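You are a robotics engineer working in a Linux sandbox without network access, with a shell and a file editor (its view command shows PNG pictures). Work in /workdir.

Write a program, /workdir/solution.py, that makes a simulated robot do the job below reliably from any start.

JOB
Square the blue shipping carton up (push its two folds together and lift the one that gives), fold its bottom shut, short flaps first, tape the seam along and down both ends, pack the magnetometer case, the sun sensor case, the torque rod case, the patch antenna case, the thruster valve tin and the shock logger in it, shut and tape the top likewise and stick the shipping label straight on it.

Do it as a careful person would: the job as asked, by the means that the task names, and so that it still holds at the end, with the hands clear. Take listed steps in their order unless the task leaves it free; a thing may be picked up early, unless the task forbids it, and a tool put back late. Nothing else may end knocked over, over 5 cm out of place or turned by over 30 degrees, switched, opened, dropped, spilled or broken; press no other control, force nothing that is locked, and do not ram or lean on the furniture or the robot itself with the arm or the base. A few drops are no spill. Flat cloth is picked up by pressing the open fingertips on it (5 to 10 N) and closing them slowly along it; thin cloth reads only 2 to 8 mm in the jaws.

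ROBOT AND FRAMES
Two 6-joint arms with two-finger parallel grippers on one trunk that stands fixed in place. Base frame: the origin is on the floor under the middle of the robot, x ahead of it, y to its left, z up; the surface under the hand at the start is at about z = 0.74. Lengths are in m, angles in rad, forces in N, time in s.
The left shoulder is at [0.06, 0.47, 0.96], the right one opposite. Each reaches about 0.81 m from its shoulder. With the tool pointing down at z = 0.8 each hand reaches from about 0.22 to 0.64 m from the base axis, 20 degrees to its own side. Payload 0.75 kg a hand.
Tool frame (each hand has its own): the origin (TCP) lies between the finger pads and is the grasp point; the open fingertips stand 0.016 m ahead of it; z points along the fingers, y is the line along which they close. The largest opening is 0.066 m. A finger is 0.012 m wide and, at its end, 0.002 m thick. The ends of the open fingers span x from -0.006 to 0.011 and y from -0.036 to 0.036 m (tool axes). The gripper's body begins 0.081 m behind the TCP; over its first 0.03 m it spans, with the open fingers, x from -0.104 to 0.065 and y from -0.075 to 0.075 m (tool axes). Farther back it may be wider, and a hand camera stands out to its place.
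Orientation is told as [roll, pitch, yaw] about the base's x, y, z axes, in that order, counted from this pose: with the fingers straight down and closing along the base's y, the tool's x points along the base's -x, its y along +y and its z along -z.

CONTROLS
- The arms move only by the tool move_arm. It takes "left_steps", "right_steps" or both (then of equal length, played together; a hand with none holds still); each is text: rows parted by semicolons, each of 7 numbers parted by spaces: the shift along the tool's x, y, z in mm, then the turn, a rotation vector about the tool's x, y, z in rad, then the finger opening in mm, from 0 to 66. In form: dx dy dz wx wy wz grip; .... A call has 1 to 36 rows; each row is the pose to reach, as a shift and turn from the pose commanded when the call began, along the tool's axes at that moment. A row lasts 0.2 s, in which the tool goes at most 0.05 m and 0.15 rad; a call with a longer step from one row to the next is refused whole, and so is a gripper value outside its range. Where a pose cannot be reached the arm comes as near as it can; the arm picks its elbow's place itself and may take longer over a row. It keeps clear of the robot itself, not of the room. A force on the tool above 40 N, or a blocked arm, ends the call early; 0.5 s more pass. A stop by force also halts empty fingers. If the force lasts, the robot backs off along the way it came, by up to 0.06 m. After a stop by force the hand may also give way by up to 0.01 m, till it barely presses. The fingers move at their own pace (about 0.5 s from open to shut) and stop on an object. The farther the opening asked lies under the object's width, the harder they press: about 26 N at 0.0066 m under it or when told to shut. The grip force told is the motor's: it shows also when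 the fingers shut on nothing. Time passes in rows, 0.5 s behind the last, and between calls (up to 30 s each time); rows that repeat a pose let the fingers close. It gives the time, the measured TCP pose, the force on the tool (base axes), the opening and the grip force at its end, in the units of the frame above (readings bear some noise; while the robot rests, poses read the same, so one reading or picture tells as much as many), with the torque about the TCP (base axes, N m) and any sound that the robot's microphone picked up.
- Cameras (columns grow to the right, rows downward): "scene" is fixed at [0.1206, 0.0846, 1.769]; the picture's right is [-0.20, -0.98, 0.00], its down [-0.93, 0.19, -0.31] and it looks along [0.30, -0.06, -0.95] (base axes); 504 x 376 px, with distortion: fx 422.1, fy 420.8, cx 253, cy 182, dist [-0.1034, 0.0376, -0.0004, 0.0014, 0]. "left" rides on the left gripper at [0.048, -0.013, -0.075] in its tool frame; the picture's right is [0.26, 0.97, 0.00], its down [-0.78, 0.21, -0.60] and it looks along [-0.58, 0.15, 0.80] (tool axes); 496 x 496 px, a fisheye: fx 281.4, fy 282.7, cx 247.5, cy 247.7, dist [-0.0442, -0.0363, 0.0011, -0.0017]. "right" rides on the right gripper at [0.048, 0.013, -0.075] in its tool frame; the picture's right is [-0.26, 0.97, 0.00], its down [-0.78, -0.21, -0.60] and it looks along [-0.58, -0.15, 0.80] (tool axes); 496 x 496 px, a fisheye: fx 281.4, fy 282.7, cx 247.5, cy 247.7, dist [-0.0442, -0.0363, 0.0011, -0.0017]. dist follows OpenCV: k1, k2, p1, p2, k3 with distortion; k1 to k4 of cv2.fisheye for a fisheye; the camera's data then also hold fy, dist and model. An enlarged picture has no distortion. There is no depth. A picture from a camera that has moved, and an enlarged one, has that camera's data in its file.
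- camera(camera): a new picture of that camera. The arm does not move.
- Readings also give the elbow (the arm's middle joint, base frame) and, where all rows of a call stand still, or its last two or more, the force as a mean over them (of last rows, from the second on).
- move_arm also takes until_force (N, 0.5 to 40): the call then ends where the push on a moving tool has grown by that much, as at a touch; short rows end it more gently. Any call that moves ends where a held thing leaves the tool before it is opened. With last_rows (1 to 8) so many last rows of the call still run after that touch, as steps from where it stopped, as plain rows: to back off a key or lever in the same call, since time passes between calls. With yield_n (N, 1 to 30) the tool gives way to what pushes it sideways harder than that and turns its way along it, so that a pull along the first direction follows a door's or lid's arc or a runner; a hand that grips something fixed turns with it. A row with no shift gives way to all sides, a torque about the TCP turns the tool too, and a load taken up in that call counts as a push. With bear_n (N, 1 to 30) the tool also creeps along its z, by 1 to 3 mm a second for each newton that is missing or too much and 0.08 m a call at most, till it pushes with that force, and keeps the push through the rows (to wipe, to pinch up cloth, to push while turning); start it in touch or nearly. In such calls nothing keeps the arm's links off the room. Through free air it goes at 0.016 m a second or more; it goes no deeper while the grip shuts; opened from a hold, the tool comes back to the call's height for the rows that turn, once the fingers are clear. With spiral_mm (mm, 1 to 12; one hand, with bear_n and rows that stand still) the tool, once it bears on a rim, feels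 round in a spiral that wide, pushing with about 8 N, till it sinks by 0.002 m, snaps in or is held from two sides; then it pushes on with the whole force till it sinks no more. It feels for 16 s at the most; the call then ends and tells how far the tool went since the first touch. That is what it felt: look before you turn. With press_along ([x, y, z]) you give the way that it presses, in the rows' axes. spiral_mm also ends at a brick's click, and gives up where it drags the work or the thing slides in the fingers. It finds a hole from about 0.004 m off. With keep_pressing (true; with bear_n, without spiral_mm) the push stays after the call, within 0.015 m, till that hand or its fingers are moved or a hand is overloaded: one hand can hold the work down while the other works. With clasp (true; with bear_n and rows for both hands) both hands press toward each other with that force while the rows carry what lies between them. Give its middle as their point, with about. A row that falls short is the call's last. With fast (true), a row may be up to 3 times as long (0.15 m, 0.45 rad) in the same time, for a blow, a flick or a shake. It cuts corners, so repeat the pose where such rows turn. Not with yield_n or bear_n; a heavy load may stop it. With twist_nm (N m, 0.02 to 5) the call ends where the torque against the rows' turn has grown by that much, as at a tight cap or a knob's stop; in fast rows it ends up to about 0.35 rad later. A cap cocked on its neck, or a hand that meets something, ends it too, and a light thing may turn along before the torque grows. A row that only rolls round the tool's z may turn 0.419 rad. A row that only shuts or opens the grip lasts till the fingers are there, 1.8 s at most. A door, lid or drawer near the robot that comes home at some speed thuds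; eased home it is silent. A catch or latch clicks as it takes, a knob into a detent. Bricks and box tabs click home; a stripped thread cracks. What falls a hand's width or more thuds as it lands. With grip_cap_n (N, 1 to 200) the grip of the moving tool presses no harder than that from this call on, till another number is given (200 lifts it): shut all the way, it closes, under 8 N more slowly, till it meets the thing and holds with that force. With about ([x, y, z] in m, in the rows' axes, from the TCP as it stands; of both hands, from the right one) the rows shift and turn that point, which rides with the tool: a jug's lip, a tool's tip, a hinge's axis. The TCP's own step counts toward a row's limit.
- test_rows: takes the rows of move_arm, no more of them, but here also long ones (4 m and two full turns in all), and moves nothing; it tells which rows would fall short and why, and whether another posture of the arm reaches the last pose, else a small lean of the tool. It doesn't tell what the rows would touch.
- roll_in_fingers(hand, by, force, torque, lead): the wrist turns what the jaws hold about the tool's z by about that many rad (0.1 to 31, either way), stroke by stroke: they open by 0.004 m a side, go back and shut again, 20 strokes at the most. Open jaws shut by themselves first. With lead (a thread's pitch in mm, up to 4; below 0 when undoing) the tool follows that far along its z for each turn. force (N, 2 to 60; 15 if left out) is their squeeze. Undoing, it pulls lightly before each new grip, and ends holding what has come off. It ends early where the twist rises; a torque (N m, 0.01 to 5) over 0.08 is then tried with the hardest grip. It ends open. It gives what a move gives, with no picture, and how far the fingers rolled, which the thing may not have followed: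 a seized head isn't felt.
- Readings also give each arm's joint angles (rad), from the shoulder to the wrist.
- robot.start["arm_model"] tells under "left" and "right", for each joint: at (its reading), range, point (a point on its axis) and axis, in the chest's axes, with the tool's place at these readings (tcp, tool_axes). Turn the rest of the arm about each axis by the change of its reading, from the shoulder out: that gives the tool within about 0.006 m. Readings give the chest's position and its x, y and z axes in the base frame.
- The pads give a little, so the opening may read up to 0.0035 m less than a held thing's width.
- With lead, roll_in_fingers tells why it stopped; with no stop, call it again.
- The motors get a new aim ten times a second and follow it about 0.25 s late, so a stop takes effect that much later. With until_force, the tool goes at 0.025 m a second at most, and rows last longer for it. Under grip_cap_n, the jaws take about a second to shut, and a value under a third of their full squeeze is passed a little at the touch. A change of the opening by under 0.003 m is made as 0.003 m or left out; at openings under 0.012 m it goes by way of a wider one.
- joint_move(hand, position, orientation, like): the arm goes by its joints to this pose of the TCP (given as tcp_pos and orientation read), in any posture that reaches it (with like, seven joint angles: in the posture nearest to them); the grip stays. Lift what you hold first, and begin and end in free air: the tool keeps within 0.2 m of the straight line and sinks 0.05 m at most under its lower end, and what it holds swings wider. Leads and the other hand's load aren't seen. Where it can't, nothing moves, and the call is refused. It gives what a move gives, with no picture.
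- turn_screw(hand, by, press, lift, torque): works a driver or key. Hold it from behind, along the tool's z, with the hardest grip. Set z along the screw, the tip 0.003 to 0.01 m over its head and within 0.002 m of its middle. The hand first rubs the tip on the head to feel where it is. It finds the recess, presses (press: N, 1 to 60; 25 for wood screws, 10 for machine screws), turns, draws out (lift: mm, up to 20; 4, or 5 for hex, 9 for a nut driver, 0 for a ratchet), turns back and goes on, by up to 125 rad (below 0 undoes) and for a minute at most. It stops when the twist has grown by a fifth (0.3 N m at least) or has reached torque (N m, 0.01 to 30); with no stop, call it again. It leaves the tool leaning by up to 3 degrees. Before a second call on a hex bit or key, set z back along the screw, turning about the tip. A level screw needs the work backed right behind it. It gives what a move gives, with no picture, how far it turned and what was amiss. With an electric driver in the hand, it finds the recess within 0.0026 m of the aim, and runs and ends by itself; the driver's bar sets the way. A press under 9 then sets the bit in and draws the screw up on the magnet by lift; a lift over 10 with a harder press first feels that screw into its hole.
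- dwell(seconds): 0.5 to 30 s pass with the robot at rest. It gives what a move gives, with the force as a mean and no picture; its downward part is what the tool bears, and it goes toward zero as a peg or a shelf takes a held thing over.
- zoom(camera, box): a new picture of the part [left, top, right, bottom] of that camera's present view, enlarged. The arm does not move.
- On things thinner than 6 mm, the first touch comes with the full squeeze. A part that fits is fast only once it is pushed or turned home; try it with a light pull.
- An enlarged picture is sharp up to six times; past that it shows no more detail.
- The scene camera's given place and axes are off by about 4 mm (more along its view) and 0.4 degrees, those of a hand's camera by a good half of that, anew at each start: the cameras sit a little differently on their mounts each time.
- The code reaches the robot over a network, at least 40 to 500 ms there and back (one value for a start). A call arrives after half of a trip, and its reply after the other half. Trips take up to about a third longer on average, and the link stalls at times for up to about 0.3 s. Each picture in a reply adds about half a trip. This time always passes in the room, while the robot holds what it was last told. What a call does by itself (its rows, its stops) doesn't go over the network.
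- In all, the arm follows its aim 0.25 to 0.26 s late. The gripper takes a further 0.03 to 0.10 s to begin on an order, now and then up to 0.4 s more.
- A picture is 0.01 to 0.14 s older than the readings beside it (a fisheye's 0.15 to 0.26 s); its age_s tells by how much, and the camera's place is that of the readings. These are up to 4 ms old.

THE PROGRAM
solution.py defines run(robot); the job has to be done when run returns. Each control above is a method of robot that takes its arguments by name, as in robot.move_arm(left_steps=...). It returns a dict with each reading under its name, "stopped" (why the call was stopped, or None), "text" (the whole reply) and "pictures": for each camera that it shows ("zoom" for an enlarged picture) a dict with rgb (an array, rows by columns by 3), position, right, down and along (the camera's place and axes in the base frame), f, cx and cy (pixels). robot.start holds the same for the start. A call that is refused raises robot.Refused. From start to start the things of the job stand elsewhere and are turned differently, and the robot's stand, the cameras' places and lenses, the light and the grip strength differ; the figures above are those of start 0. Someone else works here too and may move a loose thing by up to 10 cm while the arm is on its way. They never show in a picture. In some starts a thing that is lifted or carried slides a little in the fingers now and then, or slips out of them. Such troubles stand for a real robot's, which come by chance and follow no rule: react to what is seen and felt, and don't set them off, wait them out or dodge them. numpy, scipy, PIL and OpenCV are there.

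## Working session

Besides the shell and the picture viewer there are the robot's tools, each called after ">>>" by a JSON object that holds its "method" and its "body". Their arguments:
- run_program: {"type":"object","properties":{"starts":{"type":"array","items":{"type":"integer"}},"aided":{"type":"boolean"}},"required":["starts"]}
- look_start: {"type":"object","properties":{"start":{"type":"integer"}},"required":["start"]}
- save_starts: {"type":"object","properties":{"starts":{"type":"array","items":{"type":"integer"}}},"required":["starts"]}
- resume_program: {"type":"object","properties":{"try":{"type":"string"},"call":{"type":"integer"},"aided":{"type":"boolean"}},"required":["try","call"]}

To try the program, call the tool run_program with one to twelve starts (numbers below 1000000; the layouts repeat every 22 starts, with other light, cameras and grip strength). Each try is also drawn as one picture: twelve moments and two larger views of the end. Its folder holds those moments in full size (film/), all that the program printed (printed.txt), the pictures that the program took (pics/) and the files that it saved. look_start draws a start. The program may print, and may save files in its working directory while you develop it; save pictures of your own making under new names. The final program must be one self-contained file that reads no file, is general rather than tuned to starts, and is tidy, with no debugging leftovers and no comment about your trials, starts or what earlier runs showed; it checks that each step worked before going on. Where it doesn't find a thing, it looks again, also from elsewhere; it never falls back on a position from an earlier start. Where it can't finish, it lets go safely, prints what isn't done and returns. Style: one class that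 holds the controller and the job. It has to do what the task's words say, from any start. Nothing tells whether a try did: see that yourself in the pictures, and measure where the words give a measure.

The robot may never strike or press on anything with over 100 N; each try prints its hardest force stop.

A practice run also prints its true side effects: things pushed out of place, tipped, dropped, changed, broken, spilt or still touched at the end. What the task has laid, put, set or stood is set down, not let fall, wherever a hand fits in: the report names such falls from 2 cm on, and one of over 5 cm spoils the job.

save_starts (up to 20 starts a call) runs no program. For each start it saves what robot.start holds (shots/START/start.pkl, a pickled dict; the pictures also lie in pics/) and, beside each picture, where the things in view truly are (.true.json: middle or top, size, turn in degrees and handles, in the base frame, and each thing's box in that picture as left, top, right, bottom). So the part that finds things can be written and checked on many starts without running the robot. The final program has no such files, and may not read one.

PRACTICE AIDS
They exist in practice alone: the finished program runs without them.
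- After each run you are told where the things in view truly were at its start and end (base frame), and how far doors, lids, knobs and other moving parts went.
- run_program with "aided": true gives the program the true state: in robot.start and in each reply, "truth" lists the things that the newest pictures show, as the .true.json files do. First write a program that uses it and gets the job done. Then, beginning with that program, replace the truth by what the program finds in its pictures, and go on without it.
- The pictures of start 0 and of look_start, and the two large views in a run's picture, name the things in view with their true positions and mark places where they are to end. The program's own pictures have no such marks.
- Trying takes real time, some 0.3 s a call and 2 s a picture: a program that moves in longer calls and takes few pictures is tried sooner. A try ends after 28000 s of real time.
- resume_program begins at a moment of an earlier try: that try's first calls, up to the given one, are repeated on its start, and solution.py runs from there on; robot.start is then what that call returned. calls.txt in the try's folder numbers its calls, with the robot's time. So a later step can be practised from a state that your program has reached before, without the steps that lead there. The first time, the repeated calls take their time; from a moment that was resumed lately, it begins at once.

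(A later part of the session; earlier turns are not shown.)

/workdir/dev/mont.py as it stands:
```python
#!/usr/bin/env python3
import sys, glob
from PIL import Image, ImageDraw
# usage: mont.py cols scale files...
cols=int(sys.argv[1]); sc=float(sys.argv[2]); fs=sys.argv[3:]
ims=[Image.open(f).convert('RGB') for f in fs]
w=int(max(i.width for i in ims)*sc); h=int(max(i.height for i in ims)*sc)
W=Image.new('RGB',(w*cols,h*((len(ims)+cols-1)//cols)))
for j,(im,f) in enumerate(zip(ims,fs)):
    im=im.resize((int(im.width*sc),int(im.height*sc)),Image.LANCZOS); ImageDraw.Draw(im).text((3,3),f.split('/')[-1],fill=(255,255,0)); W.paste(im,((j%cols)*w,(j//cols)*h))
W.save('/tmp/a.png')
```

```bash
cd /workdir/runs; cat /tmp/dryall.txt | cut -c1-200; for r in 180 177; do echo "#### $r"; awk '/== 5 /,0' 153_start$r/log.txt | grep -v "^\[.*mv" | awk '/easiest fold the long/,0' | cut -c1-150 | head -75; done
```

```text
0: == 18 see that the label is straight NOTE 0.35,0.00,90  NOTE 0.35,-0.13,140  NOTE 0.35,0.00,90  NOTE 0.35,-0.13,140   dry end 0 1241.0
1: == 18 see that the label is straight NOTE 0.35,0.00,90  NOTE 0.35,-0.13,140  NOTE 0.35,0.04,90  NOTE 0.35,-0.13,140   dry end 1 1280.0
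2: == 18 see that the label is straight NOTE 0.35,0.00,90  NOTE 0.32,-0.10,145  NOTE 0.35,0.00,90  NOTE 0.32,-0.10,145   dry end 2 1204.6
3: == 18 see that the label is straight NOTE 0.39,0.00,90  NOTE 0.39,-0.16,135  NOTE 0.39,0.04,105  NOTE 0.39,-0.16,135   dry end 3 1272.7
4: == 18 see that the label is straight NOTE 0.35,0.00,90  NOTE 0.35,-0.13,140  NOTE 0.38,0.04,90  NOTE 0.35,-0.13,140   dry end 4 1243.4
5: == 18 see that the label is straight NOTE 0.35,0.00,90  NOTE 0.35,-0.13,140  NOTE 0.35,0.04,90  NOTE 0.35,-0.13,140   dry end 5 1202.8
6: == 18 see that the label is straight NOTE 0.35,0.00,90  NOTE 0.35,-0.13,140  NOTE 0.35,-0.04,90  NOTE 0.35,-0.13,140   dry end 6 1255.6
7: == 18 see that the label is straight NOTE 0.35,0.00,90  NOTE 0.35,-0.13,140  NOTE 0.42,0.04,90  NOTE 0.35,-0.13,140   dry end 7 1283.3
8: == 18 see that the label is straight NOTE 0.35,0.00,90  NOTE 0.35,-0.13,140  NOTE 0.35,0.00,90  NOTE 0.35,-0.13,140   dry end 8 1280.1
9: == 18 see that the label is straight NOTE 0.35,-0.04,90  NOTE 0.35,-0.13,140  NOTE 0.38,0.04,90  NOTE 0.35,-0.13,140   dry end 9 1278.3
10: == 18 see that the label is straight NOTE 0.35,0.00,90  NOTE 0.35,-0.13,140  NOTE 0.35,0.00,90  NOTE 0.35,-0.13,140   dry end 10 1309.
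11: == 18 see that the label is straight NOTE 0.35,0.00,90  NOTE 0.35,-0.13,140  NOTE 0.42,0.04,90  NOTE 0.35,-0.13,140   dry end 11 1252.
12: == 18 see that the label is straight NOTE 0.35,0.00,90  NOTE 0.35,-0.13,140  NOTE 0.35,0.04,90  NOTE 0.35,-0.13,140   dry end 12 1252.
13: == 18 see that the label is straight NOTE 0.35,0.00,90  NOTE 0.35,-0.13,140  NOTE 0.35,-0.04,90  NOTE 0.35,-0.13,140   dry end 13 1367.
14: == 18 see that the label is straight NOTE 0.35,0.00,90  NOTE 0.32,-0.07,145  NOTE 0.35,0.00,90  NOTE 0.32,-0.07,145   dry end 14 1261.
15: == 18 see that the label is straight NOTE 0.35,0.00,90  NOTE 0.35,-0.13,140  NOTE 0.35,0.00,90  NOTE 0.35,-0.13,140   dry end 15 1222.
16: == 18 see that the label is straight NOTE 0.35,0.00,90  NOTE 0.35,-0.13,140  NOTE 0.35,0.04,90  NOTE 0.35,-0.13,140   dry end 16 1299.
17: == 18 see that the label is straight NOTE 0.35,0.00,90  NOTE 0.35,-0.13,140  NOTE 0.35,0.04,90  NOTE 0.35,-0.13,140   dry end 17 1259.
18: == 18 see that the label is straight NOTE 0.35,0.00,90  NOTE 0.35,-0.13,140  NOTE 0.35,0.00,90  NOTE 0.35,-0.13,140   dry end 18 1255.
19: == 18 see that the label is straight NOTE 0.35,0.00,90  NOTE 0.35,-0.13,140  NOTE 0.35,-0.04,90  NOTE 0.35,-0.13,140   dry end 19 1265.
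20: == 18 see that the label is straight NOTE slide_flat [ 0.31  -0.064] NOTE to [ 0.36 -0.07] NOTE 0.35,0.00,90  NOTE 0.35,-0.13,140  NOTE 0.35,-0.04,90   dry end 20 1334.
21: == 18 see that the label is straight NOTE 0.35,0.00,90  NOTE 0.35,-0.13,140  NOTE 0.35,-0.04,90  NOTE 0.35,-0.13,140   dry end 21 1338.
#### 180
  easiest fold the long flaps 25 {'l': (0.99, [-0.7, 0.5, 1.3, -0.8, 1.0, 0.1])}
  easiest fold the long flaps 0 {'r': (0.98, [1.0, -0.5, 2.4, -0.1, 0.6, 1.8])}
  [154] fit carton left 0.95 [ 0.352 -0.129  0.876] 140.1 [89.  1. 89.  1. 90.] [ 0.1  0.2 -0.1  0.6  0.4  1.1]
  [156] fit carton right 0.82 [ 0.352 -0.13   0.876] 140.4 [89.  1. 89.  1. 90.] [ 1.  -0.1 -0.1 -1.1 -1.  -4.2]
  [162] fit carton scene 1.01 [ 0.353 -0.115  0.876] 144.1 [92. 90. 90. 90. 89.] 
  [163] fit tape scene 0.76 [ 0.474 -0.368  0.769] -8.3  
  easiest reach the tape gun T {'r': (0.67, [0.2, 0.2, 1.9, -0.0, 1.0, -2.8])}
  [166] fit tape right 0.77 [ 0.474 -0.367  0.769] -8.5  [ 0.9 -0.1  0.1 -1.1 -0.9 -4.2]
  [175] fit tape right 0.76 [ 0.538 -0.376  0.91 ] -9.3  [ 0.9 -0.2  0.2 -1.1 -0.8 -4.3]
  [181] fit tape right 0.75 [ 0.598 -0.295  0.911] 143.7  [ 0.9 -0.1  0.1 -1.1 -0.9 -4.2]
      <188 rip>
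      <189 rip>
  [194] fit tape right 0.77 [ 0.493 -0.214  1.1  ] 147.0  [ 0.9 -0.1  0.1 -1.1 -0.9 -4.2]
      <199 rip>
      <200 rip, rip, rip, rip>
      <203 rip, rip, rip, rip, rip, rip>
      <204 rip>
Mishap: INJECTED after the seam.
  easiest reach the tape gun T {'r': (0.68, [0.2, 0.2, 1.9, -0.0, 1.0, -2.7])}
  easiest hold the carton [0.04, 10] {'l': (0.99, [-1.3, 0.5, 1.3, 0.6, 0.9, -0.9])}
      <208 snap>
  [213] fit tape right 0.81 [ 0.513 -0.375  0.909] -11.4  [ 0.8 -0.1  0.1 -1.1 -0.9 -4.3]
  easiest reach the tape gun T {'r': (0.75, [0.3, 0.2, 2.0, -0.0, 0.9, -2.7])}
  [220] fit tape scene 0.77 [ 0.466 -0.367  0.769] -8.2  
  [221] fit carton scene 0.93 [ 0.35  -0.117  0.876] 143.9 [92. 90. 90. 90. 89.] 
  easiest hold the carton T {'l': (0.98, [-0.9, 0.2, 1.9, -0.7, 0.5, 1.0])}
  easiest hold the carton T {'r': (0.98, [0.1, 0.3, 2.0, 1.0, 1.2, 0.9])}
  [225] fit carton left 0.97 [ 0.351 -0.116  0.876] 143.7 [92. 90. 90. 97. 89.] [ 0.   0.2 -0.2  0.4  0.3  1.1]
  [227] fit carton right 0.97 [ 0.352 -0.116  0.876] 143.9 [92. 90. 89. 97. 89.] [ 0.8 -0.2  0.1 -1.2 -1.1 -4.3]
  [237] fit carton scene 0.92 [ 0.349 -0.116  0.876] 160.3 [92. 90. 89. 97. 88.] 
NOTE askew 0.35,-0.12,160 
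  [238] fit carton scene 0.95 [ 0.349 -0.116  0.876] 160.3 [92. 90. 89. 97. 87.] 
  [239] fit magnetometer scene 0.60 [0.452 0.347 0.754] 130.8  
  [239] fit sun scene 0.98 [0.296 0.362 0.753] 96.5  
  [239] fit torque scene 0.63 [0.562 0.198 0.754] 79.1  
  [239] fit patch scene 0.68 [0.435 0.251 0.751] 171.2  
  [239] fit thruster scene 0.55 [0.582 0.302 0.756] 0.0  
  [239] fit shock scene 0.98 [0.365 0.468 0.75 ] 112.4  
  [239] fit tape scene 0.85 [ 0.466 -0.366  0.769] -8.2  
  easiest hold the carton T {'l': (1.0, [-1.2, 0.2, 1.9, 0.1, 0.3, -0.1])}
  easiest hold the carton T {'r': (0.98, [0.1, 0.5, 1.6, 0.9, 1.5, 1.0])}
  [243] fit carton left 0.98 [ 0.349 -0.116  0.876] 160.2 [92. 94. 89. 96. 87.] [ 0.1  0.2 -0.1  0.5  0.3  1.1]
  [245] fit carton right 0.94 [ 0.35  -0.116  0.876] 160.3 [92. 93. 89. 91. 87.] [ 0.9 -0.1  0.1 -1.3 -1.  -4.3]
  [255] fit carton scene 0.95 [ 0.349 -0.131  0.876] 139.8 [92. 93. 89. 91. 87.] 
  easiest hold the carton [0.04, 30] {'l': (0.99, [-1.3, 0.5, 1.3, 0.5, 0.8, -0.8])}
  [260] fit tape scene 0.75 [ 0.466 -0.367  0.769] -8.1  
  easiest reach the tape gun T {'r': (0.67, [0.3, 0.2, 2.0, -0.0, 1.0, -2.7])}
  [263] fit tape right 0.77 [ 0.466 -0.365  0.769] -8.4  [ 0.9 -0.1  0.1 -1.1 -1.  -4.3]
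  [272] fit tape right 0.77 [ 0.529 -0.376  0.911] -10.3  [ 0.8 -0.2  0.2 -1.1 -0.9 -4.3]
[273] t=722 STOP stopped in row 29 (right hand): the held thing left the tool; the commanded pose is now the measured | l [ 0.357 -0.058  0.93 ] e[ 3 
Mishap: the tape gun slipped out of the right hand.
  easiest reach the tape gun T {'r': (0.69, [0.3, 0.2, 2.0, -0.0, 1.0, -2.7])}
  [280] fit carton scene 0.93 [ 0.349 -0.133  0.876] 139.7 [92. 93. 89. 91. 87.] 
  easiest hold the carton [0.04, 30] {'l': (0.99, [-1.3, 0.5, 1.2, 0.5, 0.8, -0.8])}
  [286] fit tape scene 0.31 [ 0.533 -0.382  0.768] -43.8  
  [287] fit tape scene 0.14 [ 0.525 -0.392  0.789] 122.1  
  [288] fit tape scene 0.23 [ 0.528 -0.413  0.768] 39.4  
  [289] fit tape scene 0.18 [ 0.241 -0.381  0.789] 94.7  
  [291] fit tape scene 0.32 [ 0.531 -0.382  0.768] -42.7  
  [292] fit tape scene 0.12 [ 0.524 -0.391  0.789] 122.2  
  [293] fit tape scene 0.24 [ 0.529 -0.413  0.768] 40.2  
  [294] fit tape scene 0.18 [ 0.241 -0.379  0.789] 94.7  
  [299] fit tape right 0.04 [ 0.451 -0.504  0.789] 9.6  [ 0.9 -0.1  0.1 -1.2 -1.  -4.3]
  [304] fit tape right 0.21 [ 0.25  -0.517  0.784] -91.6  [ 0.9 -0.1  0.1 -1.2 -1.  -4.3]
  [306] fit tape right 0.23 [ 0.258 -0.504  0.768] -90.5  [ 0.9 -0.1  0.1 -1.1 -1.  -4.3]
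  [314] fit tape right 0.04 [ 0.451 -0.399  0.789] 175.6  [ 0.9 -0.2  0.  -1.2 -1.  -4.3]
  [316] fit tape right 0.09 [ 0.438 -0.389  0.784] -5.4  [ 0.9 -0.1  0.1 -1.2 -0.9 -4.3]
  [321] fit tape right 0.28 [ 0.571 -0.445  0.789] 123.6  [ 0.9 -0.2  0.1 -1.2 -1.  -4.3]
  [323] fit tape right 0.15 [ 0.53  -0.398  0.768] 132.3  [ 0.9 -0.2  0.1 -1.2 -1.  -4.3]
  [325] fit tape right 0.13 [ 0.564 -0.452  0.768] 99.1  [ 0.9 -0.1  0.1 -1.2 -1.  -4.3]
  [327] fit tape right 0.15 [ 0.517 -0.402  0.784] 129.7  [ 0.9 -0.1  0.1 -1.2 -0.9 -4.3]
  [332] fit tape right 0.28 [ 0.255 -0.528  0.784] -89.9  [ 0.9 -0.1  0.1 -1.2 -1.  -4.3]
  [337] fit tape right 0.16 [ 0.257 -0.338  0.784] -86.9  [ 0.9 -0.1  0.1 -1.2 -0.9 -4.3]
  [342] fit tape right 0.14 [ 0.538 -0.565  0.784] 86.1  [ 0.9 -0.2  0.1 -1.1 -1.  -4.3]
  [344] fit tape right 0.10 [ 0.571 -0.512  0.789] -68.3  [ 0.9 -0.2  0.1 -1.2 -1.  -4.3]
#### 177
  easiest fold the long flaps 25 {'l': (0.99, [-0.7, 0.5, 1.3, -0.8, 1.0, 0.1])}
  easiest fold the long flaps 0 {'r': (0.98, [1.0, -0.5, 2.4, -0.1, 0.6, 1.8])}
  [192] fit carton left 0.96 [ 0.352 -0.13   0.876] 140.6 [89.  1. 92. -2. 91.] [ 0.3 -0.4  0.5 -1.7 -1.7  0.3]
  [194] fit carton right 0.93 [ 0.352 -0.131  0.876] 140.8 [89.  1. 92. -2. 91.] [-0.2  0.1 -0.3 -0.2  0.8 -2.3]
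  [200] fit carton scene 0.99 [ 0.353 -0.114  0.876] 144.7 [93. 90. 90. 90. 90.] 
  [201] fit tape scene 0.70 [ 0.442 -0.493  0.769] 20.1  
  easiest reach the tape gun T {'r': (0.91, [-0.2, 0.2, 2.0, -0.0, 0.9, 2.6])}
  [204] fit tape right 0.73 [ 0.439 -0.493  0.769] 19.8  [-0.2  0.1 -0.2 -0.2  0.9 -2.4]
  [213] fit tape right 0.78 [ 0.497 -0.473  0.91 ] 17.6  [-0.3  0.1 -0.2 -0.2  1.  -2.4]
[214] t=485 STOP stopped in row 31 (right hand): the held thing left the tool; the commanded pose is now the measured | l [ 0.312 -0.091  0.933] e[11 
Mishap: the tape gun slipped out of the right hand.
  easiest reach the tape gun T {'r': (0.9, [-0.2, 0.2, 2.1, -0.0, 0.9, 2.6])}
  [221] fit carton scene 0.98 [ 0.352 -0.115  0.876] 146.0 [92. 90. 90. 90. 90.] 
  [222] fit magnetometer scene 0.63 [0.59  0.072 0.754] 90.8  
  [222] fit sun scene 0.85 [0.317 0.207 0.753] 173.3  
  [222] fit torque scene 0.62 [0.45  0.345 0.754] 1.5  
  [222] fit patch scene 0.56 [0.419 0.252 0.751] 56.6  
  [222] fit thruster scene 0.53 [0.503 0.222 0.756] 0.0  
  [223] fit thruster scene 1.00 [0.504 0.222 0.756] 0.0  
  [222] fit shock scene 0.84 [0.323 0.348 0.75 ] 150.5  
  [222] fit tape scene 0.00 [ 0.309 -0.483  0.769] 107.0  
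  [225] fit tape scene 0.45 [ 0.221 -0.469  0.768] -88.3  
  [226] fit tape scene 0.65 [ 0.215 -0.541  0.768] 78.9  
  easiest hold the carton T {'l': (0.97, [-0.9, 0.2, 2.1, -1.8, 0.4, -1.1])}
  easiest hold the carton T {'r': (0.98, [0.1, 0.3, 1.9, 1.0, 1.3, 0.9])}
  [230] fit carton left 0.62 [ 0.352 -0.117  0.876] 146.0 [92. 90. 90. 90. 90.] [ 0.3 -0.4  0.5 -1.9 -1.7  0.2]
  [232] fit carton right 0.59 [ 0.351 -0.116  0.876] 145.9 [92. 90. 90. 89. 90.] [-0.3  0.1 -0.2 -0.2  0.8 -2.2]
  [242] fit carton scene 0.96 [ 0.353 -0.128  0.876] 141.0 [88. 89. 90. 89. 90.] 
  easiest fold the long flaps 25 {'l': (0.99, [-0.7, 0.5, 1.3, -0.8, 0.9, 0.1])}
  easiest fold the long flaps 0 {'r': (0.98, [1.0, -0.5, 2.4, -0.1, 0.6, 1.7])}
  [247] fit carton left 0.50 [ 0.352 -0.129  0.876] 140.9 [88. 89. 90. 85. 90.] [ 0.3 -0.3  0.6 -1.8 -1.7  0.2]
  [249] fit carton right 0.48 [ 0.348 -0.137  0.876] 142.0 [88. 88. 90. 89. 90.] [-0.2  0.4  0.2 -0.2  1.1 -2.5]
  [250] fit carton scene 0.96 [ 0.353 -0.129  0.876] 141.1 [88. 89. 90. 89. 90.] 
  [256] fit carton scene 1.00 [ 0.359 -0.115  0.876] 146.0 [93. 90. 90. 90. 90.] 
  [257] fit tape scene 0.66 [ 0.214 -0.541  0.768] 78.9  
Mishap: there is no room to take the tape gun up.
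  [261] fit carton scene 0.97 [ 0.356 -0.113  0.876] 146.5 [92. 89. 90. 90. 90.] 
  [262] fit magnetometer scene 0.63 [0.59  0.072 0.754] 90.9  
  [262] fit sun scene 0.85 [0.316 0.207 0.753] 173.4  
  [262] fit torque scene 0.61 [0.45  0.345 0.754] 1.4  
  [262] fit patch scene 0.56 [0.419 0.252 0.751] 56.7  
  [262] fit thruster scene 0.51 [0.504 0.223 0.756] 0.0  
  [263] fit thruster scene 0.97 [0.504 0.222 0.756] 0.0  
  [262] fit shock scene 0.82 [0.323 0.348 0.75 ] 150.4  
  [262] fit tape scene 0.71 [ 0.214 -0.541  0.768] 79.2  
  easiest hold the carton T {'l': (0.97, [-0.9, 0.2, 2.1, -1.8, 0.4, -1.1])}
  easiest hold the carton T {'r': (0.98, [0.1, 0.3, 1.9, 1.0, 1.3, 1.0])}
  [267] fit carton left 0.62 [ 0.356 -0.114  0.876] 146.6 [92. 89. 90. 90. 90.] [ 0.3 -0.3  0.6 -1.9 -1.8  0.2]
  [269] fit carton right 0.62 [ 0.355 -0.114  0.876] 146.5 [92. 90. 90. 89. 90.] [-0.3  0.  -0.3 -0.1  0.9 -2.2]
  [279] fit carton scene 0.97 [ 0.353 -0.129  0.876] 140.8 [88. 88. 90. 89. 90.] 
  easiest fold the long flaps 25 {'l': (0.99, [-0.7, 0.5, 1.3, -0.8, 1.0, 0.1])}
  easiest fold the long flaps 0 {'r': (0.98, [1.0, -0.5, 2.4, -0.1, 0.6, 1.8])}
  [284] fit carton left 0.49 [ 0.352 -0.13   0.876] 140.8 [88. 88. 90. 89. 90.] [ 0.3 -0.3  0.6 -1.8 -1.7  0.2]
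  [286] fit carton right 0.48 [ 0.349 -0.138  0.876] 140.8 [88. 86. 90. 89. 90.] [-0.2  0.3  0.1 -0.2  1.1 -2.5]
  [287] fit carton scene 0.96 [ 0.353 -0.129  0.876] 140.8 [88. 88. 90. 89. 90.] 
  [293] fit carton scene 0.98 [ 0.358 -0.117  0.876] 144.9 [93. 90. 90. 90. 90.] 
  [294] fit tape scene 0.66 [ 0.214 -0.541  0.768] 78.9  
Mishap: there is no room to take the tape gun up.
  [298] fit carton scene 0.97 [ 0.355 -0.116  0.876] 145.7 [92. 89. 90. 90. 90.] 
  [299] fit magnetometer scene 0.63 [0.59  0.072 0.754] 90.9  
  [299] fit sun scene 0.85 [0.316 0.207 0.753] 173.3  
  [299] fit torque scene 0.61 [0.45  0.344 0.754] 1.4  
  [299] fit patch scene 0.56 [0.419 0.252 0.751] 56.7  
  [299] fit thruster scene 0.49 [0.503 0.223 0.756] 0.0  
  [300] fit thruster scene 0.98 [0.504 0.222 0.756] 0.0  
  [299] fit shock scene 0.82 [0.323 0.348 0.75 ] 150.7  
  [299] fit tape scene 0.71 [ 0.214 -0.541  0.768] 79.2  
  easiest hold the carton T {'l': (0.97, [-0.9, 0.2, 2.1, -1.7, 0.4, -1.1])}
  easiest hold the carton T {'r': (0.98, [0.1, 0.3, 1.9, 1.0, 1.3, 0.9])}
  [304] fit carton left 0.59 [ 0.355 -0.116  0.876] 145.8 [92. 89. 90. 90. 90.] [ 0.3 -0.3  0.6 -1.9 -1.8  0.3]
  [306] fit carton right 0.61 [ 0.354 -0.116  0.876] 145.6 [92. 89. 90. 90. 90.] [-0.2  0.1 -0.2 -0.2  0.9 -2.2]
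  [316] fit carton scene 0.95 [ 0.353 -0.129  0.876] 140.6 [88. 89. 90. 90. 90.] 
  easiest fold the long flaps 25 {'l': (0.99, [-0.7, 0.5, 1.3, -0.8, 1.0, 0.1])}
  easiest fold the long flaps 0 {'r': (0.98, [1.0, -0.5, 2.4, -0.1, 0.6, 1.8])}
  [321] fit carton left 0.51 [ 0.352 -0.13   0.876] 140.5 [88. 89. 90. 88. 90.] [ 0.3 -0.3  0.6 -1.8 -1.7  0.2]
```

```bash
cd /workdir/runs; grep "^\[21[0-9]\]" 153_start177/log.txt | cut -c1-330; grep "^\[27[0-4]\]" 153_start180/log.txt | cut -c1-330; tail -30 153_start180/log.txt | cut -c1-150; ls 153_start180/film | head -20; python3 /workdir/dev/mont.py 3 0.6 153_start177/f0226_tape.png 153_start177/f0213_tape.png 153_start180/f0286_tape.png 153_start180/f0272_tape.png 153_start180/f0304_tape.png 153_start180/f0332_tape.png
```

```text
[210] t=474 mv | l [ 0.313 -0.09   0.933] e[12 -8 44] F[ 7 -3 23] g65.7 | r [ 0.486 -0.494  0.915] e[1 1 2] F[-6  0 -2] g21.8/32
[211] t=476 mv | l [ 0.313 -0.09   0.933] e[12 -8 44] F[ 6 -3 24] g65.7 | r [ 0.477 -0.498  0.945] e[2 0 1] F[ 0  0 -7] g21.8/32
[214] t=485 STOP stopped in row 31 (right hand): the held thing left the tool; the commanded pose is now the measured | l [ 0.312 -0.091  0.933] e[11 -9 44] F[-1  3  5] g65.7 | r [ 0.332 -0.5    1.015] e[-222 -250 -114] F[-3 -1 -2] g0.0/25
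[218] t=490 mv | l [ 0.306 -0.087  1.005] e[ 0 -1 -1] F[ 0  0 -3] g66.1 | r [ 0.333 -0.5    1.016] e[1 0 1] F[ 0  0 -1] g40.0
[270] t=714 mv | l [ 0.357 -0.057  0.929] e[ 3 -7 26] F[-2  2 18] g39.0 | r [ 0.497 -0.388  0.945] e[ 1 -1  1] F[-1  0 -8] g21.8/32
[273] t=722 STOP stopped in row 29 (right hand): the held thing left the tool; the commanded pose is now the measured | l [ 0.357 -0.058  0.93 ] e[ 3 -7 26] F[-4  4  2] g39.4 | r [ 0.36  -0.449  1.104] e[-180 -168  -25] F[-1 -1 -2] g0.0/24
  [393] fit tape right 0.03 [ 0.451 -0.504  0.789] 9.5  [ 0.9 -0.1  0.1 -1.2 -1.  -4.3]
  [398] fit tape right 0.22 [ 0.249 -0.509  0.784] -91.7  [ 0.9 -0.1  0.1 -1.2 -1.  -4.3]
  [400] fit tape right 0.21 [ 0.258 -0.504  0.768] -90.5  [ 0.9 -0.1  0.1 -1.1 -1.  -4.3]
  [408] fit tape right 0.08 [ 0.463 -0.391  0.789] -160.8  [ 0.9 -0.1  0.1 -1.2 -0.9 -4.3]
  [410] fit tape right 0.09 [ 0.437 -0.389  0.784] -6.4  [ 0.9 -0.1  0.1 -1.2 -0.9 -4.3]
  [415] fit tape right 0.23 [ 0.57  -0.445  0.789] 124.4  [ 0.9 -0.1  0.1 -1.2 -1.  -4.3]
  [417] fit tape right 0.17 [ 0.53  -0.399  0.768] 132.7  [ 0.9 -0.2  0.1 -1.2 -1.  -4.3]
  [419] fit tape right 0.30 [ 0.576 -0.435  0.768] 90.5  [ 0.8 -0.2  0.1 -1.2 -1.  -4.3]
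  [421] fit tape right 0.14 [ 0.515 -0.405  0.784] 131.5  [ 0.9 -0.1  0.1 -1.1 -0.9 -4.3]
  [426] fit tape right 0.28 [ 0.255 -0.527  0.784] -90.3  [ 0.9 -0.1  0.1 -1.2 -1.  -4.3]
  [431] fit tape right 0.15 [ 0.257 -0.356  0.784] -86.9  [ 0.9 -0.1  0.1 -1.2 -0.9 -4.3]
  [436] fit tape right 0.13 [ 0.531 -0.561  0.784] 85.1  [ 0.9 -0.2  0.1 -1.2 -1.  -4.3]
  [438] fit tape right 0.11 [ 0.566 -0.516  0.789] -82.4  [ 0.9 -0.2  0.1 -1.2 -1.  -4.3]
  [440] fit tape right 0.15 [ 0.563 -0.5    0.768] -79.0  [ 0.9 -0.1  0.1 -1.2 -1.  -4.3]
  [442] fit tape right 0.08 [ 0.566 -0.521  0.768] 114.5  [ 0.9 -0.1  0.1 -1.2 -1.  -4.3]
  [447] fit tape right 0.27 [ 0.573 -0.436  0.768] 121.0  [ 0.9 -0.1  0.1 -1.2 -0.9 -4.3]
  [449] fit tape right 0.22 [ 0.563 -0.437  0.789] 112.7  [ 0.9 -0.2  0.  -1.2 -1.  -4.3]
  [451] fit tape right 0.27 [ 0.572 -0.436  0.768] 86.6  [ 0.9 -0.1  0.1 -1.1 -0.9 -4.3]
  [453] fit tape right 0.23 [ 0.562 -0.439  0.784] 119.3  [ 0.9 -0.2  0.1 -1.2 -1.  -4.3]
  [461] fit tape scene 0.07 [ 0.384 -0.19   0.784] 136.7  
  [462] fit tape scene 0.00 [ 0.386 -0.172  0.789] -44.0  
  [463] fit tape scene 0.48 [ 0.582 -0.365  0.768] -103.5  
  [464] fit tape scene 0.35 [ 0.579 -0.348  0.789] -112.7  
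Mishap: the tape gun is nowhere to be seen.
 truth ([0.295, -0.21, 0.876], -40.0, 90) lw=92 fbf=90 lbf=90 bw=88 ftf=1 ltf=0 bbf=90 btf=-3 rw=92 rbf=90 rtf=-0
checkpoint s5 call 464
NOT DONE shut and tape its bottom
[465] t=1012 mv | l [ 0.36  -0.056  0.997] e[ 0  0 -1] F[ 0  1 -4] g39.8 | r [ 0.149 -0.609  1.042] e[-2  3 -1] F[ 2 -2  1] g40.2
 truth ([0.296, -0.209, 0.876], -40.0, 90) lw=92 fbf=90 lbf=90 bw=88 ftf=1 ltf=0 bbf=90 btf=-2 rw=92 rbf=90 rtf=-0
[466] t=1018 end | l [0.152 0.611 1.043] e[1 0 0] F[2 3 4] g39.8 | r [ 0.149 -0.608  1.042] e[-2  3 -1] F[ 0 -1  0] g40.2
00_0s.png
01_42s.png
02_66s.png
03_118s.png
04_171s.png
05_219s.png
06_332s.png
07_411s.png
08_581s.png
09_801s.png
10_894s.png
11_1019s.png
```

View /tmp/a.png

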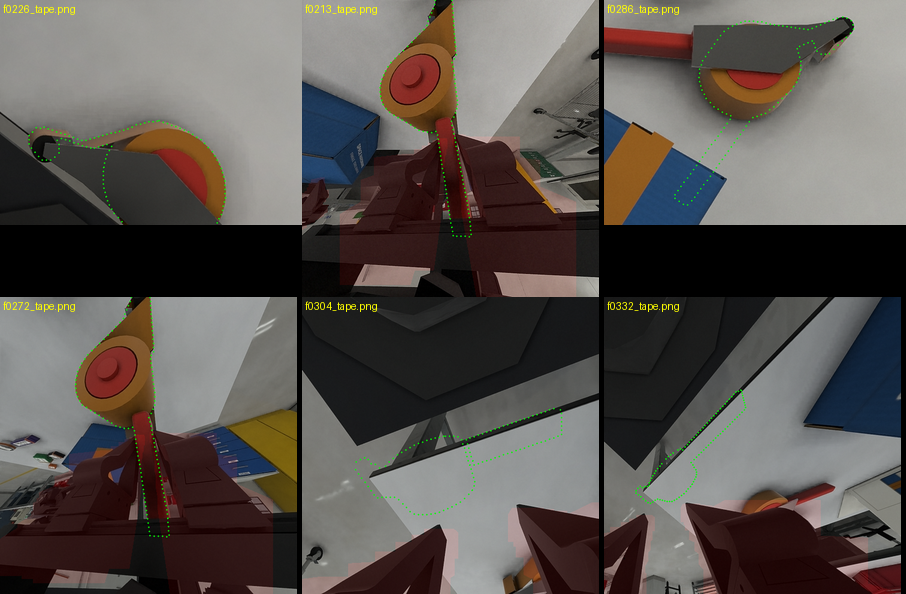

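View /workdir/runs/153_start180/film.png

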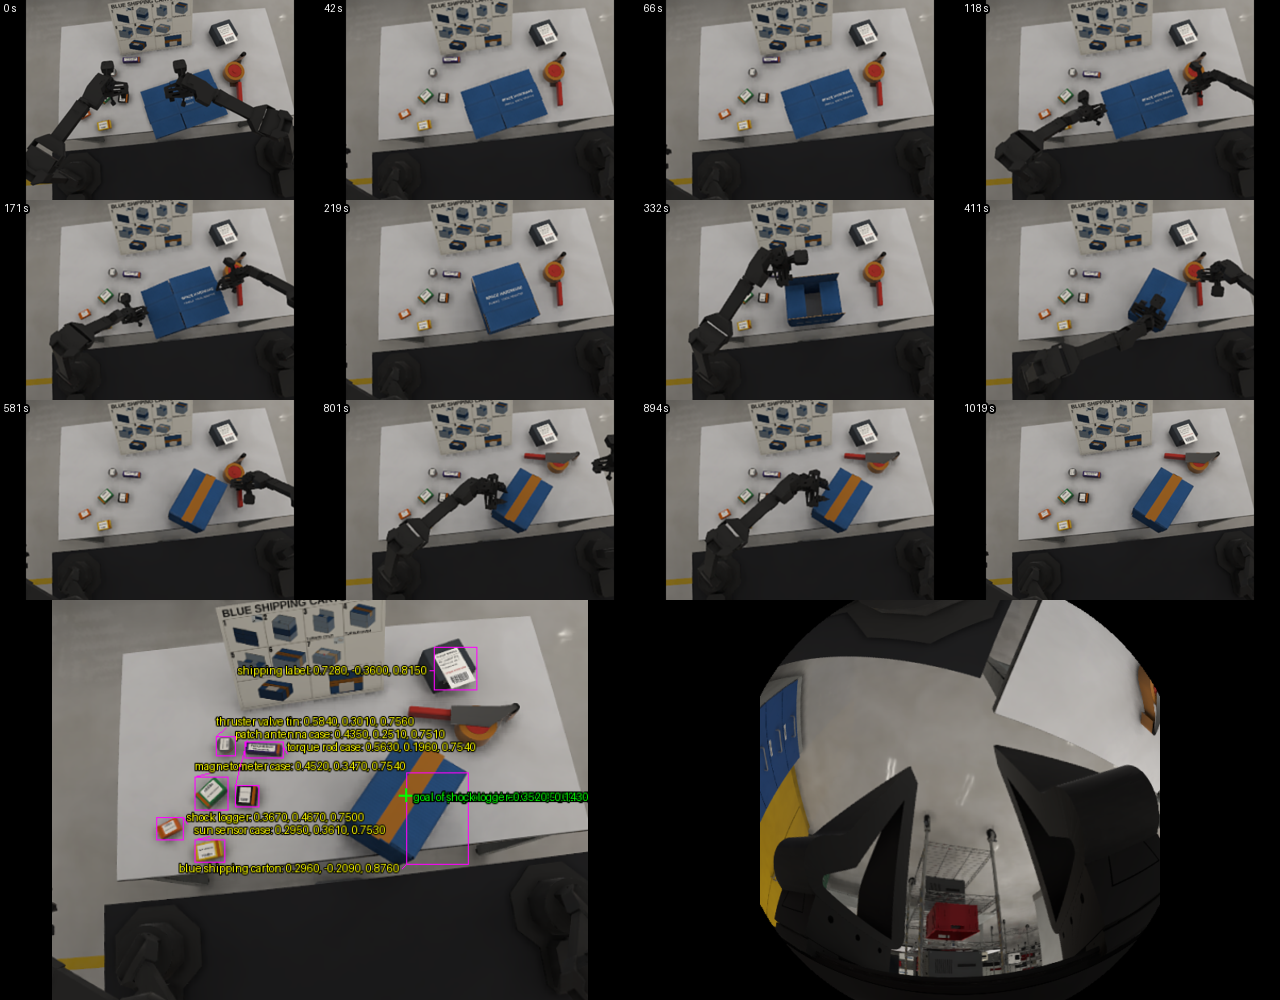

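```bash
cd /workdir/runs; n=0; for f in 1[0-5][0-9]_start*/log.txt; do k=$(grep -c "easiest reach the tape gun" $f); s=$(grep -B1 "^Mishap: the .* slipped" $f | grep -v "^--" | paste - - | sed -E 's/.*\[([0-9]+)\] t=[0-9]+ (STOP stopped in row [0-9]+)?.*\| r (\[[^]]*\]).*Mishap: the (.*) slipped.*/\1 \2 \3 \4/' | tr '\n' ';'); [ -n "$s" ] && echo "${f%/*} $s" | cut -c1-230; n=$((n+1)); done; echo $n; ls -d 1[0-5][0-9]_start* | wc -l
```

```text
100_start0 411 STOP stopped in row 6 [ 0.15  -0.61   1.048] shock logger;485  [ 0.385 -0.435  0.848] tape gun;
100_start3 57 STOP stopped in row 7 [ 0.149 -0.61   1.041] sun sensor case;
100_start6 352 STOP stopped in row 7 [ 0.151 -0.612  1.044] magnetometer case;
100_start9 398 STOP stopped in row 1 [ 0.149 -0.608  1.044] patch antenna case;
103_start0 61  [ 0.382 -0.469  1.012] tape gun;
103_start1 take True	Mishap: the tape gun slipped out of the right hand.;
103_start11   [62] fit tape right 0.76 [ 0.523 -0.352  0.911] -3.0  [ 0.1 -0.1 -0.2 -0.7  1.   3.1]	Mishap: the tape gun slipped out of the right hand.;
103_start2 63  [ 0.441 -0.364  0.909] tape gun;
103_start3       <59 thud, thud>	Mishap: the tape gun slipped out of the right hand.;
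103_start4       <60 thud>	Mishap: the tape gun slipped out of the right hand.;
103_start5       <60 thud>	Mishap: the tape gun slipped out of the right hand.;
103_start8 58  [ 0.381 -0.47   1.012] tape gun;
104_start50 335 STOP stopped in row 7 [ 0.151 -0.61   1.047] magnetometer case;
107_start61 477 STOP stopped in row 36 [ 0.384 -0.47   1.015] tape gun;
110_start0 59  [ 0.382 -0.47   1.011] tape gun;
110_start11 63  [ 0.467 -0.367  0.889] tape gun;110  [ 0.49  -0.368  0.909] tape gun;163  [ 0.468 -0.367  0.889] tape gun;
110_start2 63  [ 0.417 -0.363  0.887] tape gun;111  [ 0.417 -0.363  0.888] tape gun;158  [ 0.418 -0.364  0.888] tape gun;
110_start4 57  [ 0.361 -0.45   1.102] tape gun;
110_start5       <58 thud>	Mishap: the tape gun slipped out of the right hand.;186  [ 0.361 -0.45   1.101] tape gun;      <230 thud>	Mishap: the tape gun slipped out of the right hand.;
111_start66 233 STOP stopped in row 1 [ 0.429 -0.412  0.944] tape gun;
111_start70 495 STOP stopped in row 4 [ 0.544 -0.228  1.087] tape gun;
112_start80 534 STOP stopped in row 10 [ 0.379 -0.324  0.825] tape gun;
112_start83 490 STOP stopped in row 15 [ 0.423 -0.528  0.848] tape gun;
112_start89 299 STOP stopped in row 12 [ 0.151 -0.611  1.047] magnetometer case;
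112_start92 167 STOP stopped in row 22 [ 0.36  -0.449  1.105] tape gun;
112_start97 335 STOP stopped in row 9 [ 0.15 -0.61  1.04] sun sensor case;
125_start122 442 STOP stopped in row 9 [ 0.15  -0.61   1.043] thruster valve tin;
125_start130 373 STOP stopped in row 8 [ 0.15  -0.609  1.05 ] torque rod case;
133_start133 55 STOP stopped in row 8 [ 0.149 -0.609  1.043] patch antenna case;
133_start135 482 STOP stopped in row 13 [ 0.445 -0.441  0.831] tape gun;
133_start140 421 STOP stopped in row 7 [ 0.151 -0.611  1.05 ] patch antenna case;
133_start142 363 STOP stopped in row 7 [ 0.149 -0.611  1.042] sun sensor case;397 STOP stopped in row 7 [ 0.149 -0.611  1.043] torque rod case;
139_start1029 73 STOP stopped in row 7 [ 0.149 -0.609  1.043] torque rod case;
139_start133 53 STOP stopped in row 7 [ 0.149 -0.609  1.042] patch antenna case;
141_start1029 429 STOP stopped in row 7 [ 0.15  -0.611  1.048] thruster valve tin;
141_start1047 417 STOP stopped in row 4 [ 0.573 -0.209  0.937] torque rod case;
144_start157 319 STOP stopped in row 7 [ 0.149 -0.61   1.041] magnetometer case;
144_start158 522 STOP stopped in row 19 [ 0.478 -0.388  0.958] tape gun;
152_start180 173 STOP stopped in row 17 [ 0.445 -0.382  0.861] tape gun;
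152_start186 61 STOP stopped in row 6 [ 0.149 -0.61   1.041] sun sensor case;
153_start177 214 STOP stopped in row 31 [ 0.332 -0.5    1.015] tape gun;
153_start180 273 STOP stopped in row 29 [ 0.36  -0.449  1.104] tape gun;
217
220
```

```bash
cd /workdir/runs; grep -n "ENOUGH =" ../src/*.py; sed -n 1,213p ../src/10_sight.py; python3 /workdir/dev/mont.py 2 1 153_start180/f0463_tape.png 153_start180/f0464_tape.png
```

```text
../src/10_sight.py:212:ENOUGH = 0.55  # the share of its outline that has to fit for a thing to count as seen


# ---------------------------------------------------------------- pictures
# A view is an enlarged picture, which has no distortion: rgb, the camera's pose, its focal length and its centre.

def camera_pose(picture):
    return pose(picture["position"], np.column_stack([picture[axis] for axis in ("right", "down", "along")]))


def project(view, points):
    """The pixels at which a view shows some points."""
    p = apply(inverse(view["pose"]), points)
    return view["centre"] + view["f"] * p[..., :2] / np.maximum(p[..., 2:], 0.004)


def on_level(view, pixels, z):
    """The points at a height that a view shows at some pixels."""
    rays = np.c_[(np.reshape(pixels, (-1, 2)) - view["centre"]) / view["f"], np.ones(np.size(pixels) // 2)]
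    rays, eye = rays @ view["pose"][:3, :3].T, view["pose"][:3, 3]
    return eye + rays * (z - eye[2]) / rays[:, 2:]


def lens_pixels(lens, p):
    """Where points, given in a camera's own axes, lie in its plain picture."""
    off = np.linalg.norm(p[:, :2], axis=1, keepdims=True) + 1e-9
    r = np.minimum(np.arctan2(off, p[:, 2:]), 1.1)
    if lens.get("model") != "fisheye":
        r = np.tan(r)
    k1, k2 = lens.get("dist", (0, 0))[:2]
    return vec(lens["cx"], lens["cy"]) + lens["f"] * p[:, :2] / off * r * (1 + k1 * r ** 2 + k2 * r ** 4)


def sample(image, pixels):
    at = np.asarray(pixels, np.float32).reshape(-1, pixels.shape[-2], 2)
    values = cv2.remap(image, at, None, cv2.INTER_LINEAR, borderMode=cv2.BORDER_REPLICATE)
    return values.reshape(pixels.shape[:-1] + image.shape[2:])


def filled(shape, outlines):
    """A mask in which the convex hull of each set of pixels is filled."""
    mask = np.zeros(shape, np.uint8)
    for outline in np.clip(outlines, -8000, 8000):
        cv2.fillConvexPoly(mask, cv2.convexHull(np.round(outline * 8).astype(np.int32)), 255, shift=3)
    return mask


def silhouette(view, boxes):
    points = corners(boxes)
    ahead = (apply(inverse(view["pose"]), points)[..., 2] > 0.01).sum(1) >= 4
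    return filled(view["rgb"].shape[:2], project(view, points[ahead]))


def out_of_sight(view, pixels):
    beyond = (pixels < 1) | (pixels > np.subtract(view["hidden"].shape[::-1], 2))
    return (sample(view["hidden"], pixels) > 0) | beyond.any(-1)


def rim(view, boxes, count=140):
    """Points on the outline of boxes: their edges, their shares along these, and their normals in the picture."""
    mask = silhouette(view, boxes)
    contours = cv2.findContours(mask, cv2.RETR_LIST, cv2.CHAIN_APPROX_NONE)[0]
    pixels = np.vstack([c[:, 0] for c in contours] + [np.zeros((2, 2))])
    pixels = pixels[::1 + len(pixels) // count]
    ends = corners(boxes)[:, EDGES].reshape(-1, 2, 3)
    a, b = project(view, ends).transpose(1, 0, 2)
    share = np.clip(((pixels[:, None] - a) * (b - a)).sum(2) / (((b - a) ** 2).sum(1) + 1e-9), 0, 1)
    miss = np.linalg.norm(a + share[..., None] * (b - a) - pixels[:, None], axis=2)
    edge = miss.argmin(1)
    share = share[np.arange(len(edge)), edge]
    normal = unit((b - a)[edge, ::-1] * (1, -1) + 1e-9)
    across = sample(mask, pixels[:, None] + normal[:, None] * vec(-5, -2.5, 2.5, 5)[:, None]) > 127
    good = (across[:, :2] != across[:, 2:][:, ::-1]).all(1) & (across[:, 0] == across[:, 1]) & (miss.min(1) < 1.5)
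    near, far = np.maximum(apply(inverse(view["pose"]), ends[edge])[..., 2].T, 0.004)
    share = share * near / (share * near + (1 - share) * far)
    return edge[good], share[good, None], (normal * np.where(across[:, :1], 1, -1))[good]


def rim_points(boxes, edge, share):
    ends = corners(boxes)[:, EDGES].reshape(-1, 2, 3)[edge]
    return ends[:, 0] * (1 - share) + ends[:, 1] * share


def find_edges(view, likeness, pixels, normals, reach):
    """How far along its normal each pixel is from where the likeness ends (or nan), and whether it is in sight."""
    step = np.maximum(reach / 10, 1)
    t = np.arange(-14, 15)
    at = pixels[:, None] + normals[:, None] * (step[:, None] * t)[..., None]
    like, colour, hidden = sample(likeness, at), sample(view["rgb"].astype(np.float32), at), out_of_sight(view, at)
    k, rows = np.arange(4, len(t) - 4), np.arange(len(pixels))
    blind = hidden[:, k - 3] | hidden[:, k] | hidden[:, k + 3]
    drop = np.where(blind, 0, sum(like[:, k - j] - like[:, k + j] for j in (1, 2, 3)) / 3)
    best = (drop - 0.25 * np.abs(t[k]) * (step / reach)[:, None]).argmax(1)
    strip = colour[rows[:, None], k[best, None] + np.arange(-4, 5)]
    inner, outer = strip[:, :2].mean(1, keepdims=True), strip[:, -2:].mean(1, keepdims=True)
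    cover = ((strip[:, 2:7] - outer) * (inner - outer)).sum(2) / (((inner - outer) ** 2).sum(2) + 1)
    offset = (t[k[best]] - 2.5 + np.clip(cover, 0, 1).sum(1)) * step
    return np.where(drop[rows, best] > 0.4, offset, np.nan), ~blind[:, len(k) // 2]


HUES = {CARTON: (210, 25), BOARD: (210, 25), GUN: (15, 30), TAPE: (30, 20), MAGNETOMETER: (137, 30),
        SUN_SENSOR: (48, 12), ROD: (260, 25), LOGGER: (23, 13)}  # each coloured thing's hue and its spread, in degrees


def circle(middle, radius):
    return middle + [radius * heading(turn) for turn in np.radians(np.arange(0, 360, 10))]


def tin_lids(view, image):
    """The middles of grey lids that bear the tin's white label, which shows more plainly than a lid's own edge."""
    z, light = TABLE + ITEMS[TIN][2], image.min(2)
    scale = view["f"] / math.dist(on_level(view, np.divide(light.shape[::-1], 2), z)[0], view["pose"][:3, 3])
    fine, close, wide = [np.ones((1 + 2 * round(size * scale / 2),) * 2, np.uint8) for size in (0.004, 0.012, 0.04)]
    ground = cv2.morphologyEx(cv2.morphologyEx(light, cv2.MORPH_CLOSE, fine), cv2.MORPH_OPEN, wide)
    white = (light > 0.72 * cv2.dilate(light, close)) & (light > 1.35 * ground)
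    for outline in cv2.findContours(np.uint8(white), cv2.RETR_LIST, cv2.CHAIN_APPROX_SIMPLE)[0]:
        middle, sides, _ = cv2.minAreaRect(np.float32(on_level(view, outline, z)[:, :2] * 1000))
        if np.allclose(sorted(sides), (24, 34), atol=4.5):
            middle = vec(*np.divide(middle, 1000), z)
            lid = sample(image, project(view, circle(middle, 0.022))) / np.percentile(sample(light, outline[:, 0]), 90)
            if 0.25 < np.median(lid.max(1)) < 0.58 and np.median(np.ptp(lid, axis=1)) < 0.2:
                yield middle


def likeness(name, view):
    """How much each pixel looks like a thing, from 0 to 1. Colours are taken relative to the light table."""
    image = cv2.GaussianBlur(view["rgb"].astype(np.float32), (0, 0), 0.7)
    plain = image[np.ptp(image, axis=2) < 0.25 * image.max(2)]
    if len(plain) > 1000:
        image = image * 160 / np.percentile(plain, 75, axis=0).astype(np.float32)
    hue, saturation, value = cv2.split(cv2.cvtColor(image / 160, cv2.COLOR_RGB2HSV))
    if name == TIN:
        grey = np.clip((0.75 - value) / 0.22, 0, 1) * np.clip((0.25 - saturation) / 0.1, 0, 1) * (value > 0.28)
        for middle in tin_lids(view, image):
            lid, near = [filled(grey.shape, [project(view, circle(middle, radius))]) > 0 for radius in (0.024, 0.036)]
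            grey[near] = lid[near]
        return grey
    if name == LABEL:
        return np.clip((image.min(2) / 160 - 0.4) / 0.45, 0, 1)
    saturation *= value / (value + 0.08)
    vivid, dark = np.clip((saturation - 0.15) / 0.2, 0, 1), np.clip((0.55 - value) / 0.25, 0, 1)
    own = dark * (value < 0.3) * (1 - vivid)
    if name != ANTENNA:
        own = vivid * np.clip((HUES[name][1] - np.abs(wrap(hue - HUES[name][0], 360))) / 5, 0, 1)
    if name in (*ITEMS, BOARD):
        band = 2 + int(0.005 * view["f"] / (view["pose"][2, 3] - TABLE))
        return np.maximum(vivid, dark) * (cv2.dilate(cv2.blur(own, (2, 2)), None, iterations=band) > 0.3)
    return np.maximum(own, dark * (1 - vivid)) if name == GUN else own


def around(point, reach):
    """The square area round a point, as two corners."""
    return np.array([point[:2] - reach, point[:2] + reach])


def level_grid(low, high, cell, z):
    x, y = np.meshgrid(*[np.arange(a, b, cell) for a, b in zip(low, high)])
    return np.stack([x, y, np.full_like(x, z)], axis=2)


def likely_places(view, like, boxes, middle, area, turns):
    """The best few (score, x, y, turn) in an area at which boxes, turned about a middle, would match a view."""
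    size = np.linalg.norm(corners(boxes) - middle, axis=2).max()
    cell = max(0.0015, size / 60)
    half = int(1.6 * size / cell) + 5
    grid = level_grid(area[0] - half * cell, area[1] + half * cell, cell, middle[2])
    pixels = project(view, grid)
    level = sample(like, pixels) * (sample(view["hidden"], pixels) == 0)
    ray = grid.mean((0, 1)) - view["pose"][:3, 3]
    scores = []
    for turn in turns:
        points = (corners(boxes) - middle) @ rot(UP * turn).T
        mask = filled((2 * half + 1,) * 2, (points - points[..., 2:] * ray / ray[2])[..., :2] / cell + half) // 255
        inner, outer = mask - cv2.erode(mask, None, iterations=3), cv2.dilate(mask, None, iterations=4) - mask
        scores.append(cv2.filter2D(level, -1, inner / inner.sum() - outer / outer.sum())[half:-half, half:-half])
    best, places = np.max(scores, axis=0), []
    while len(places) < 3 and best.max() > 0.12:
        row, column = np.unravel_index(best.argmax(), best.shape)
        turn = turns[np.argmax([score[row, column] for score in scores])]
        places.append((best[row, column], *grid[row + half, column + half, :2], turn))
        cv2.circle(best, (int(column), int(row)), half // 2, 0, -1)
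    return places


def table_edge(view):
    """The x of the table's near edge, or None if too little of it is shown.

    It is the last place, going away from the robot, where the level grows much lighter.
    """
    pixels = project(view, EDGE_STRIP)
    pixels = pixels[~out_of_sight(view, pixels).any(1)]
    if len(pixels) < 80:
        return None
    light = sample(view["rgb"].max(2).astype(np.float32), pixels)
    rise = np.percentile(light[:, 5:] - light[:, :-5], 35, axis=0) / np.median(light[:, -10:])
    return EDGE_STRIP[0, 2 + np.flatnonzero(rise >= min(0.1, rise.max()))[-1], 0]


EDGE_STRIP = level_grid((0.15, -0.5), (0.38, 0.5), 0.002, TABLE)  # where the table's near edge is looked for


# What is estimated on the way: each arm's zero points and the play in its joints, each camera's shift and turn on
# its mount, each thing's shift and turn from where it was taken to be, and the carton's shear and upper flaps.
SCENE, FOLDS = "scene", "folds"
SPREADS = {FOLDS: np.ones(5), ("mount", SCENE): vec(0.003, 0.003, 0.006, 0.005, 0.005, 0.005),
           **{("mount", hand): vec(0.0015, 0.0015, 0.0015, 0.003, 0.003, 0.003) for hand in HANDS},
           **{("zero", hand): vec(0.015, 0.012, 0.012, 0.045, 0.04, 0.04) for hand in HANDS},
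           **{("play", hand): vec(0.003, 0.003, 0.003, 0.005, 0.005, 0.005) for hand in HANDS},
           **{name: np.ones(6) for name in (CARTON, *SHAPES)}}
PART = {key: slice(end - len(spread), end)
        for (key, spread), end in zip(SPREADS.items(), np.cumsum([len(s) for s in SPREADS.values()]))}
EXACT = 1e-4  # the spread of what is taken as known
ENOUGH = 0.55  # the share of its outline that has to fit for a thing to count as seen
LYING, STANDING = [0.15] + [0.02] * 4, [0.04] + [0.15] * 4  # how unsure a guess at the shear and the flaps is
```

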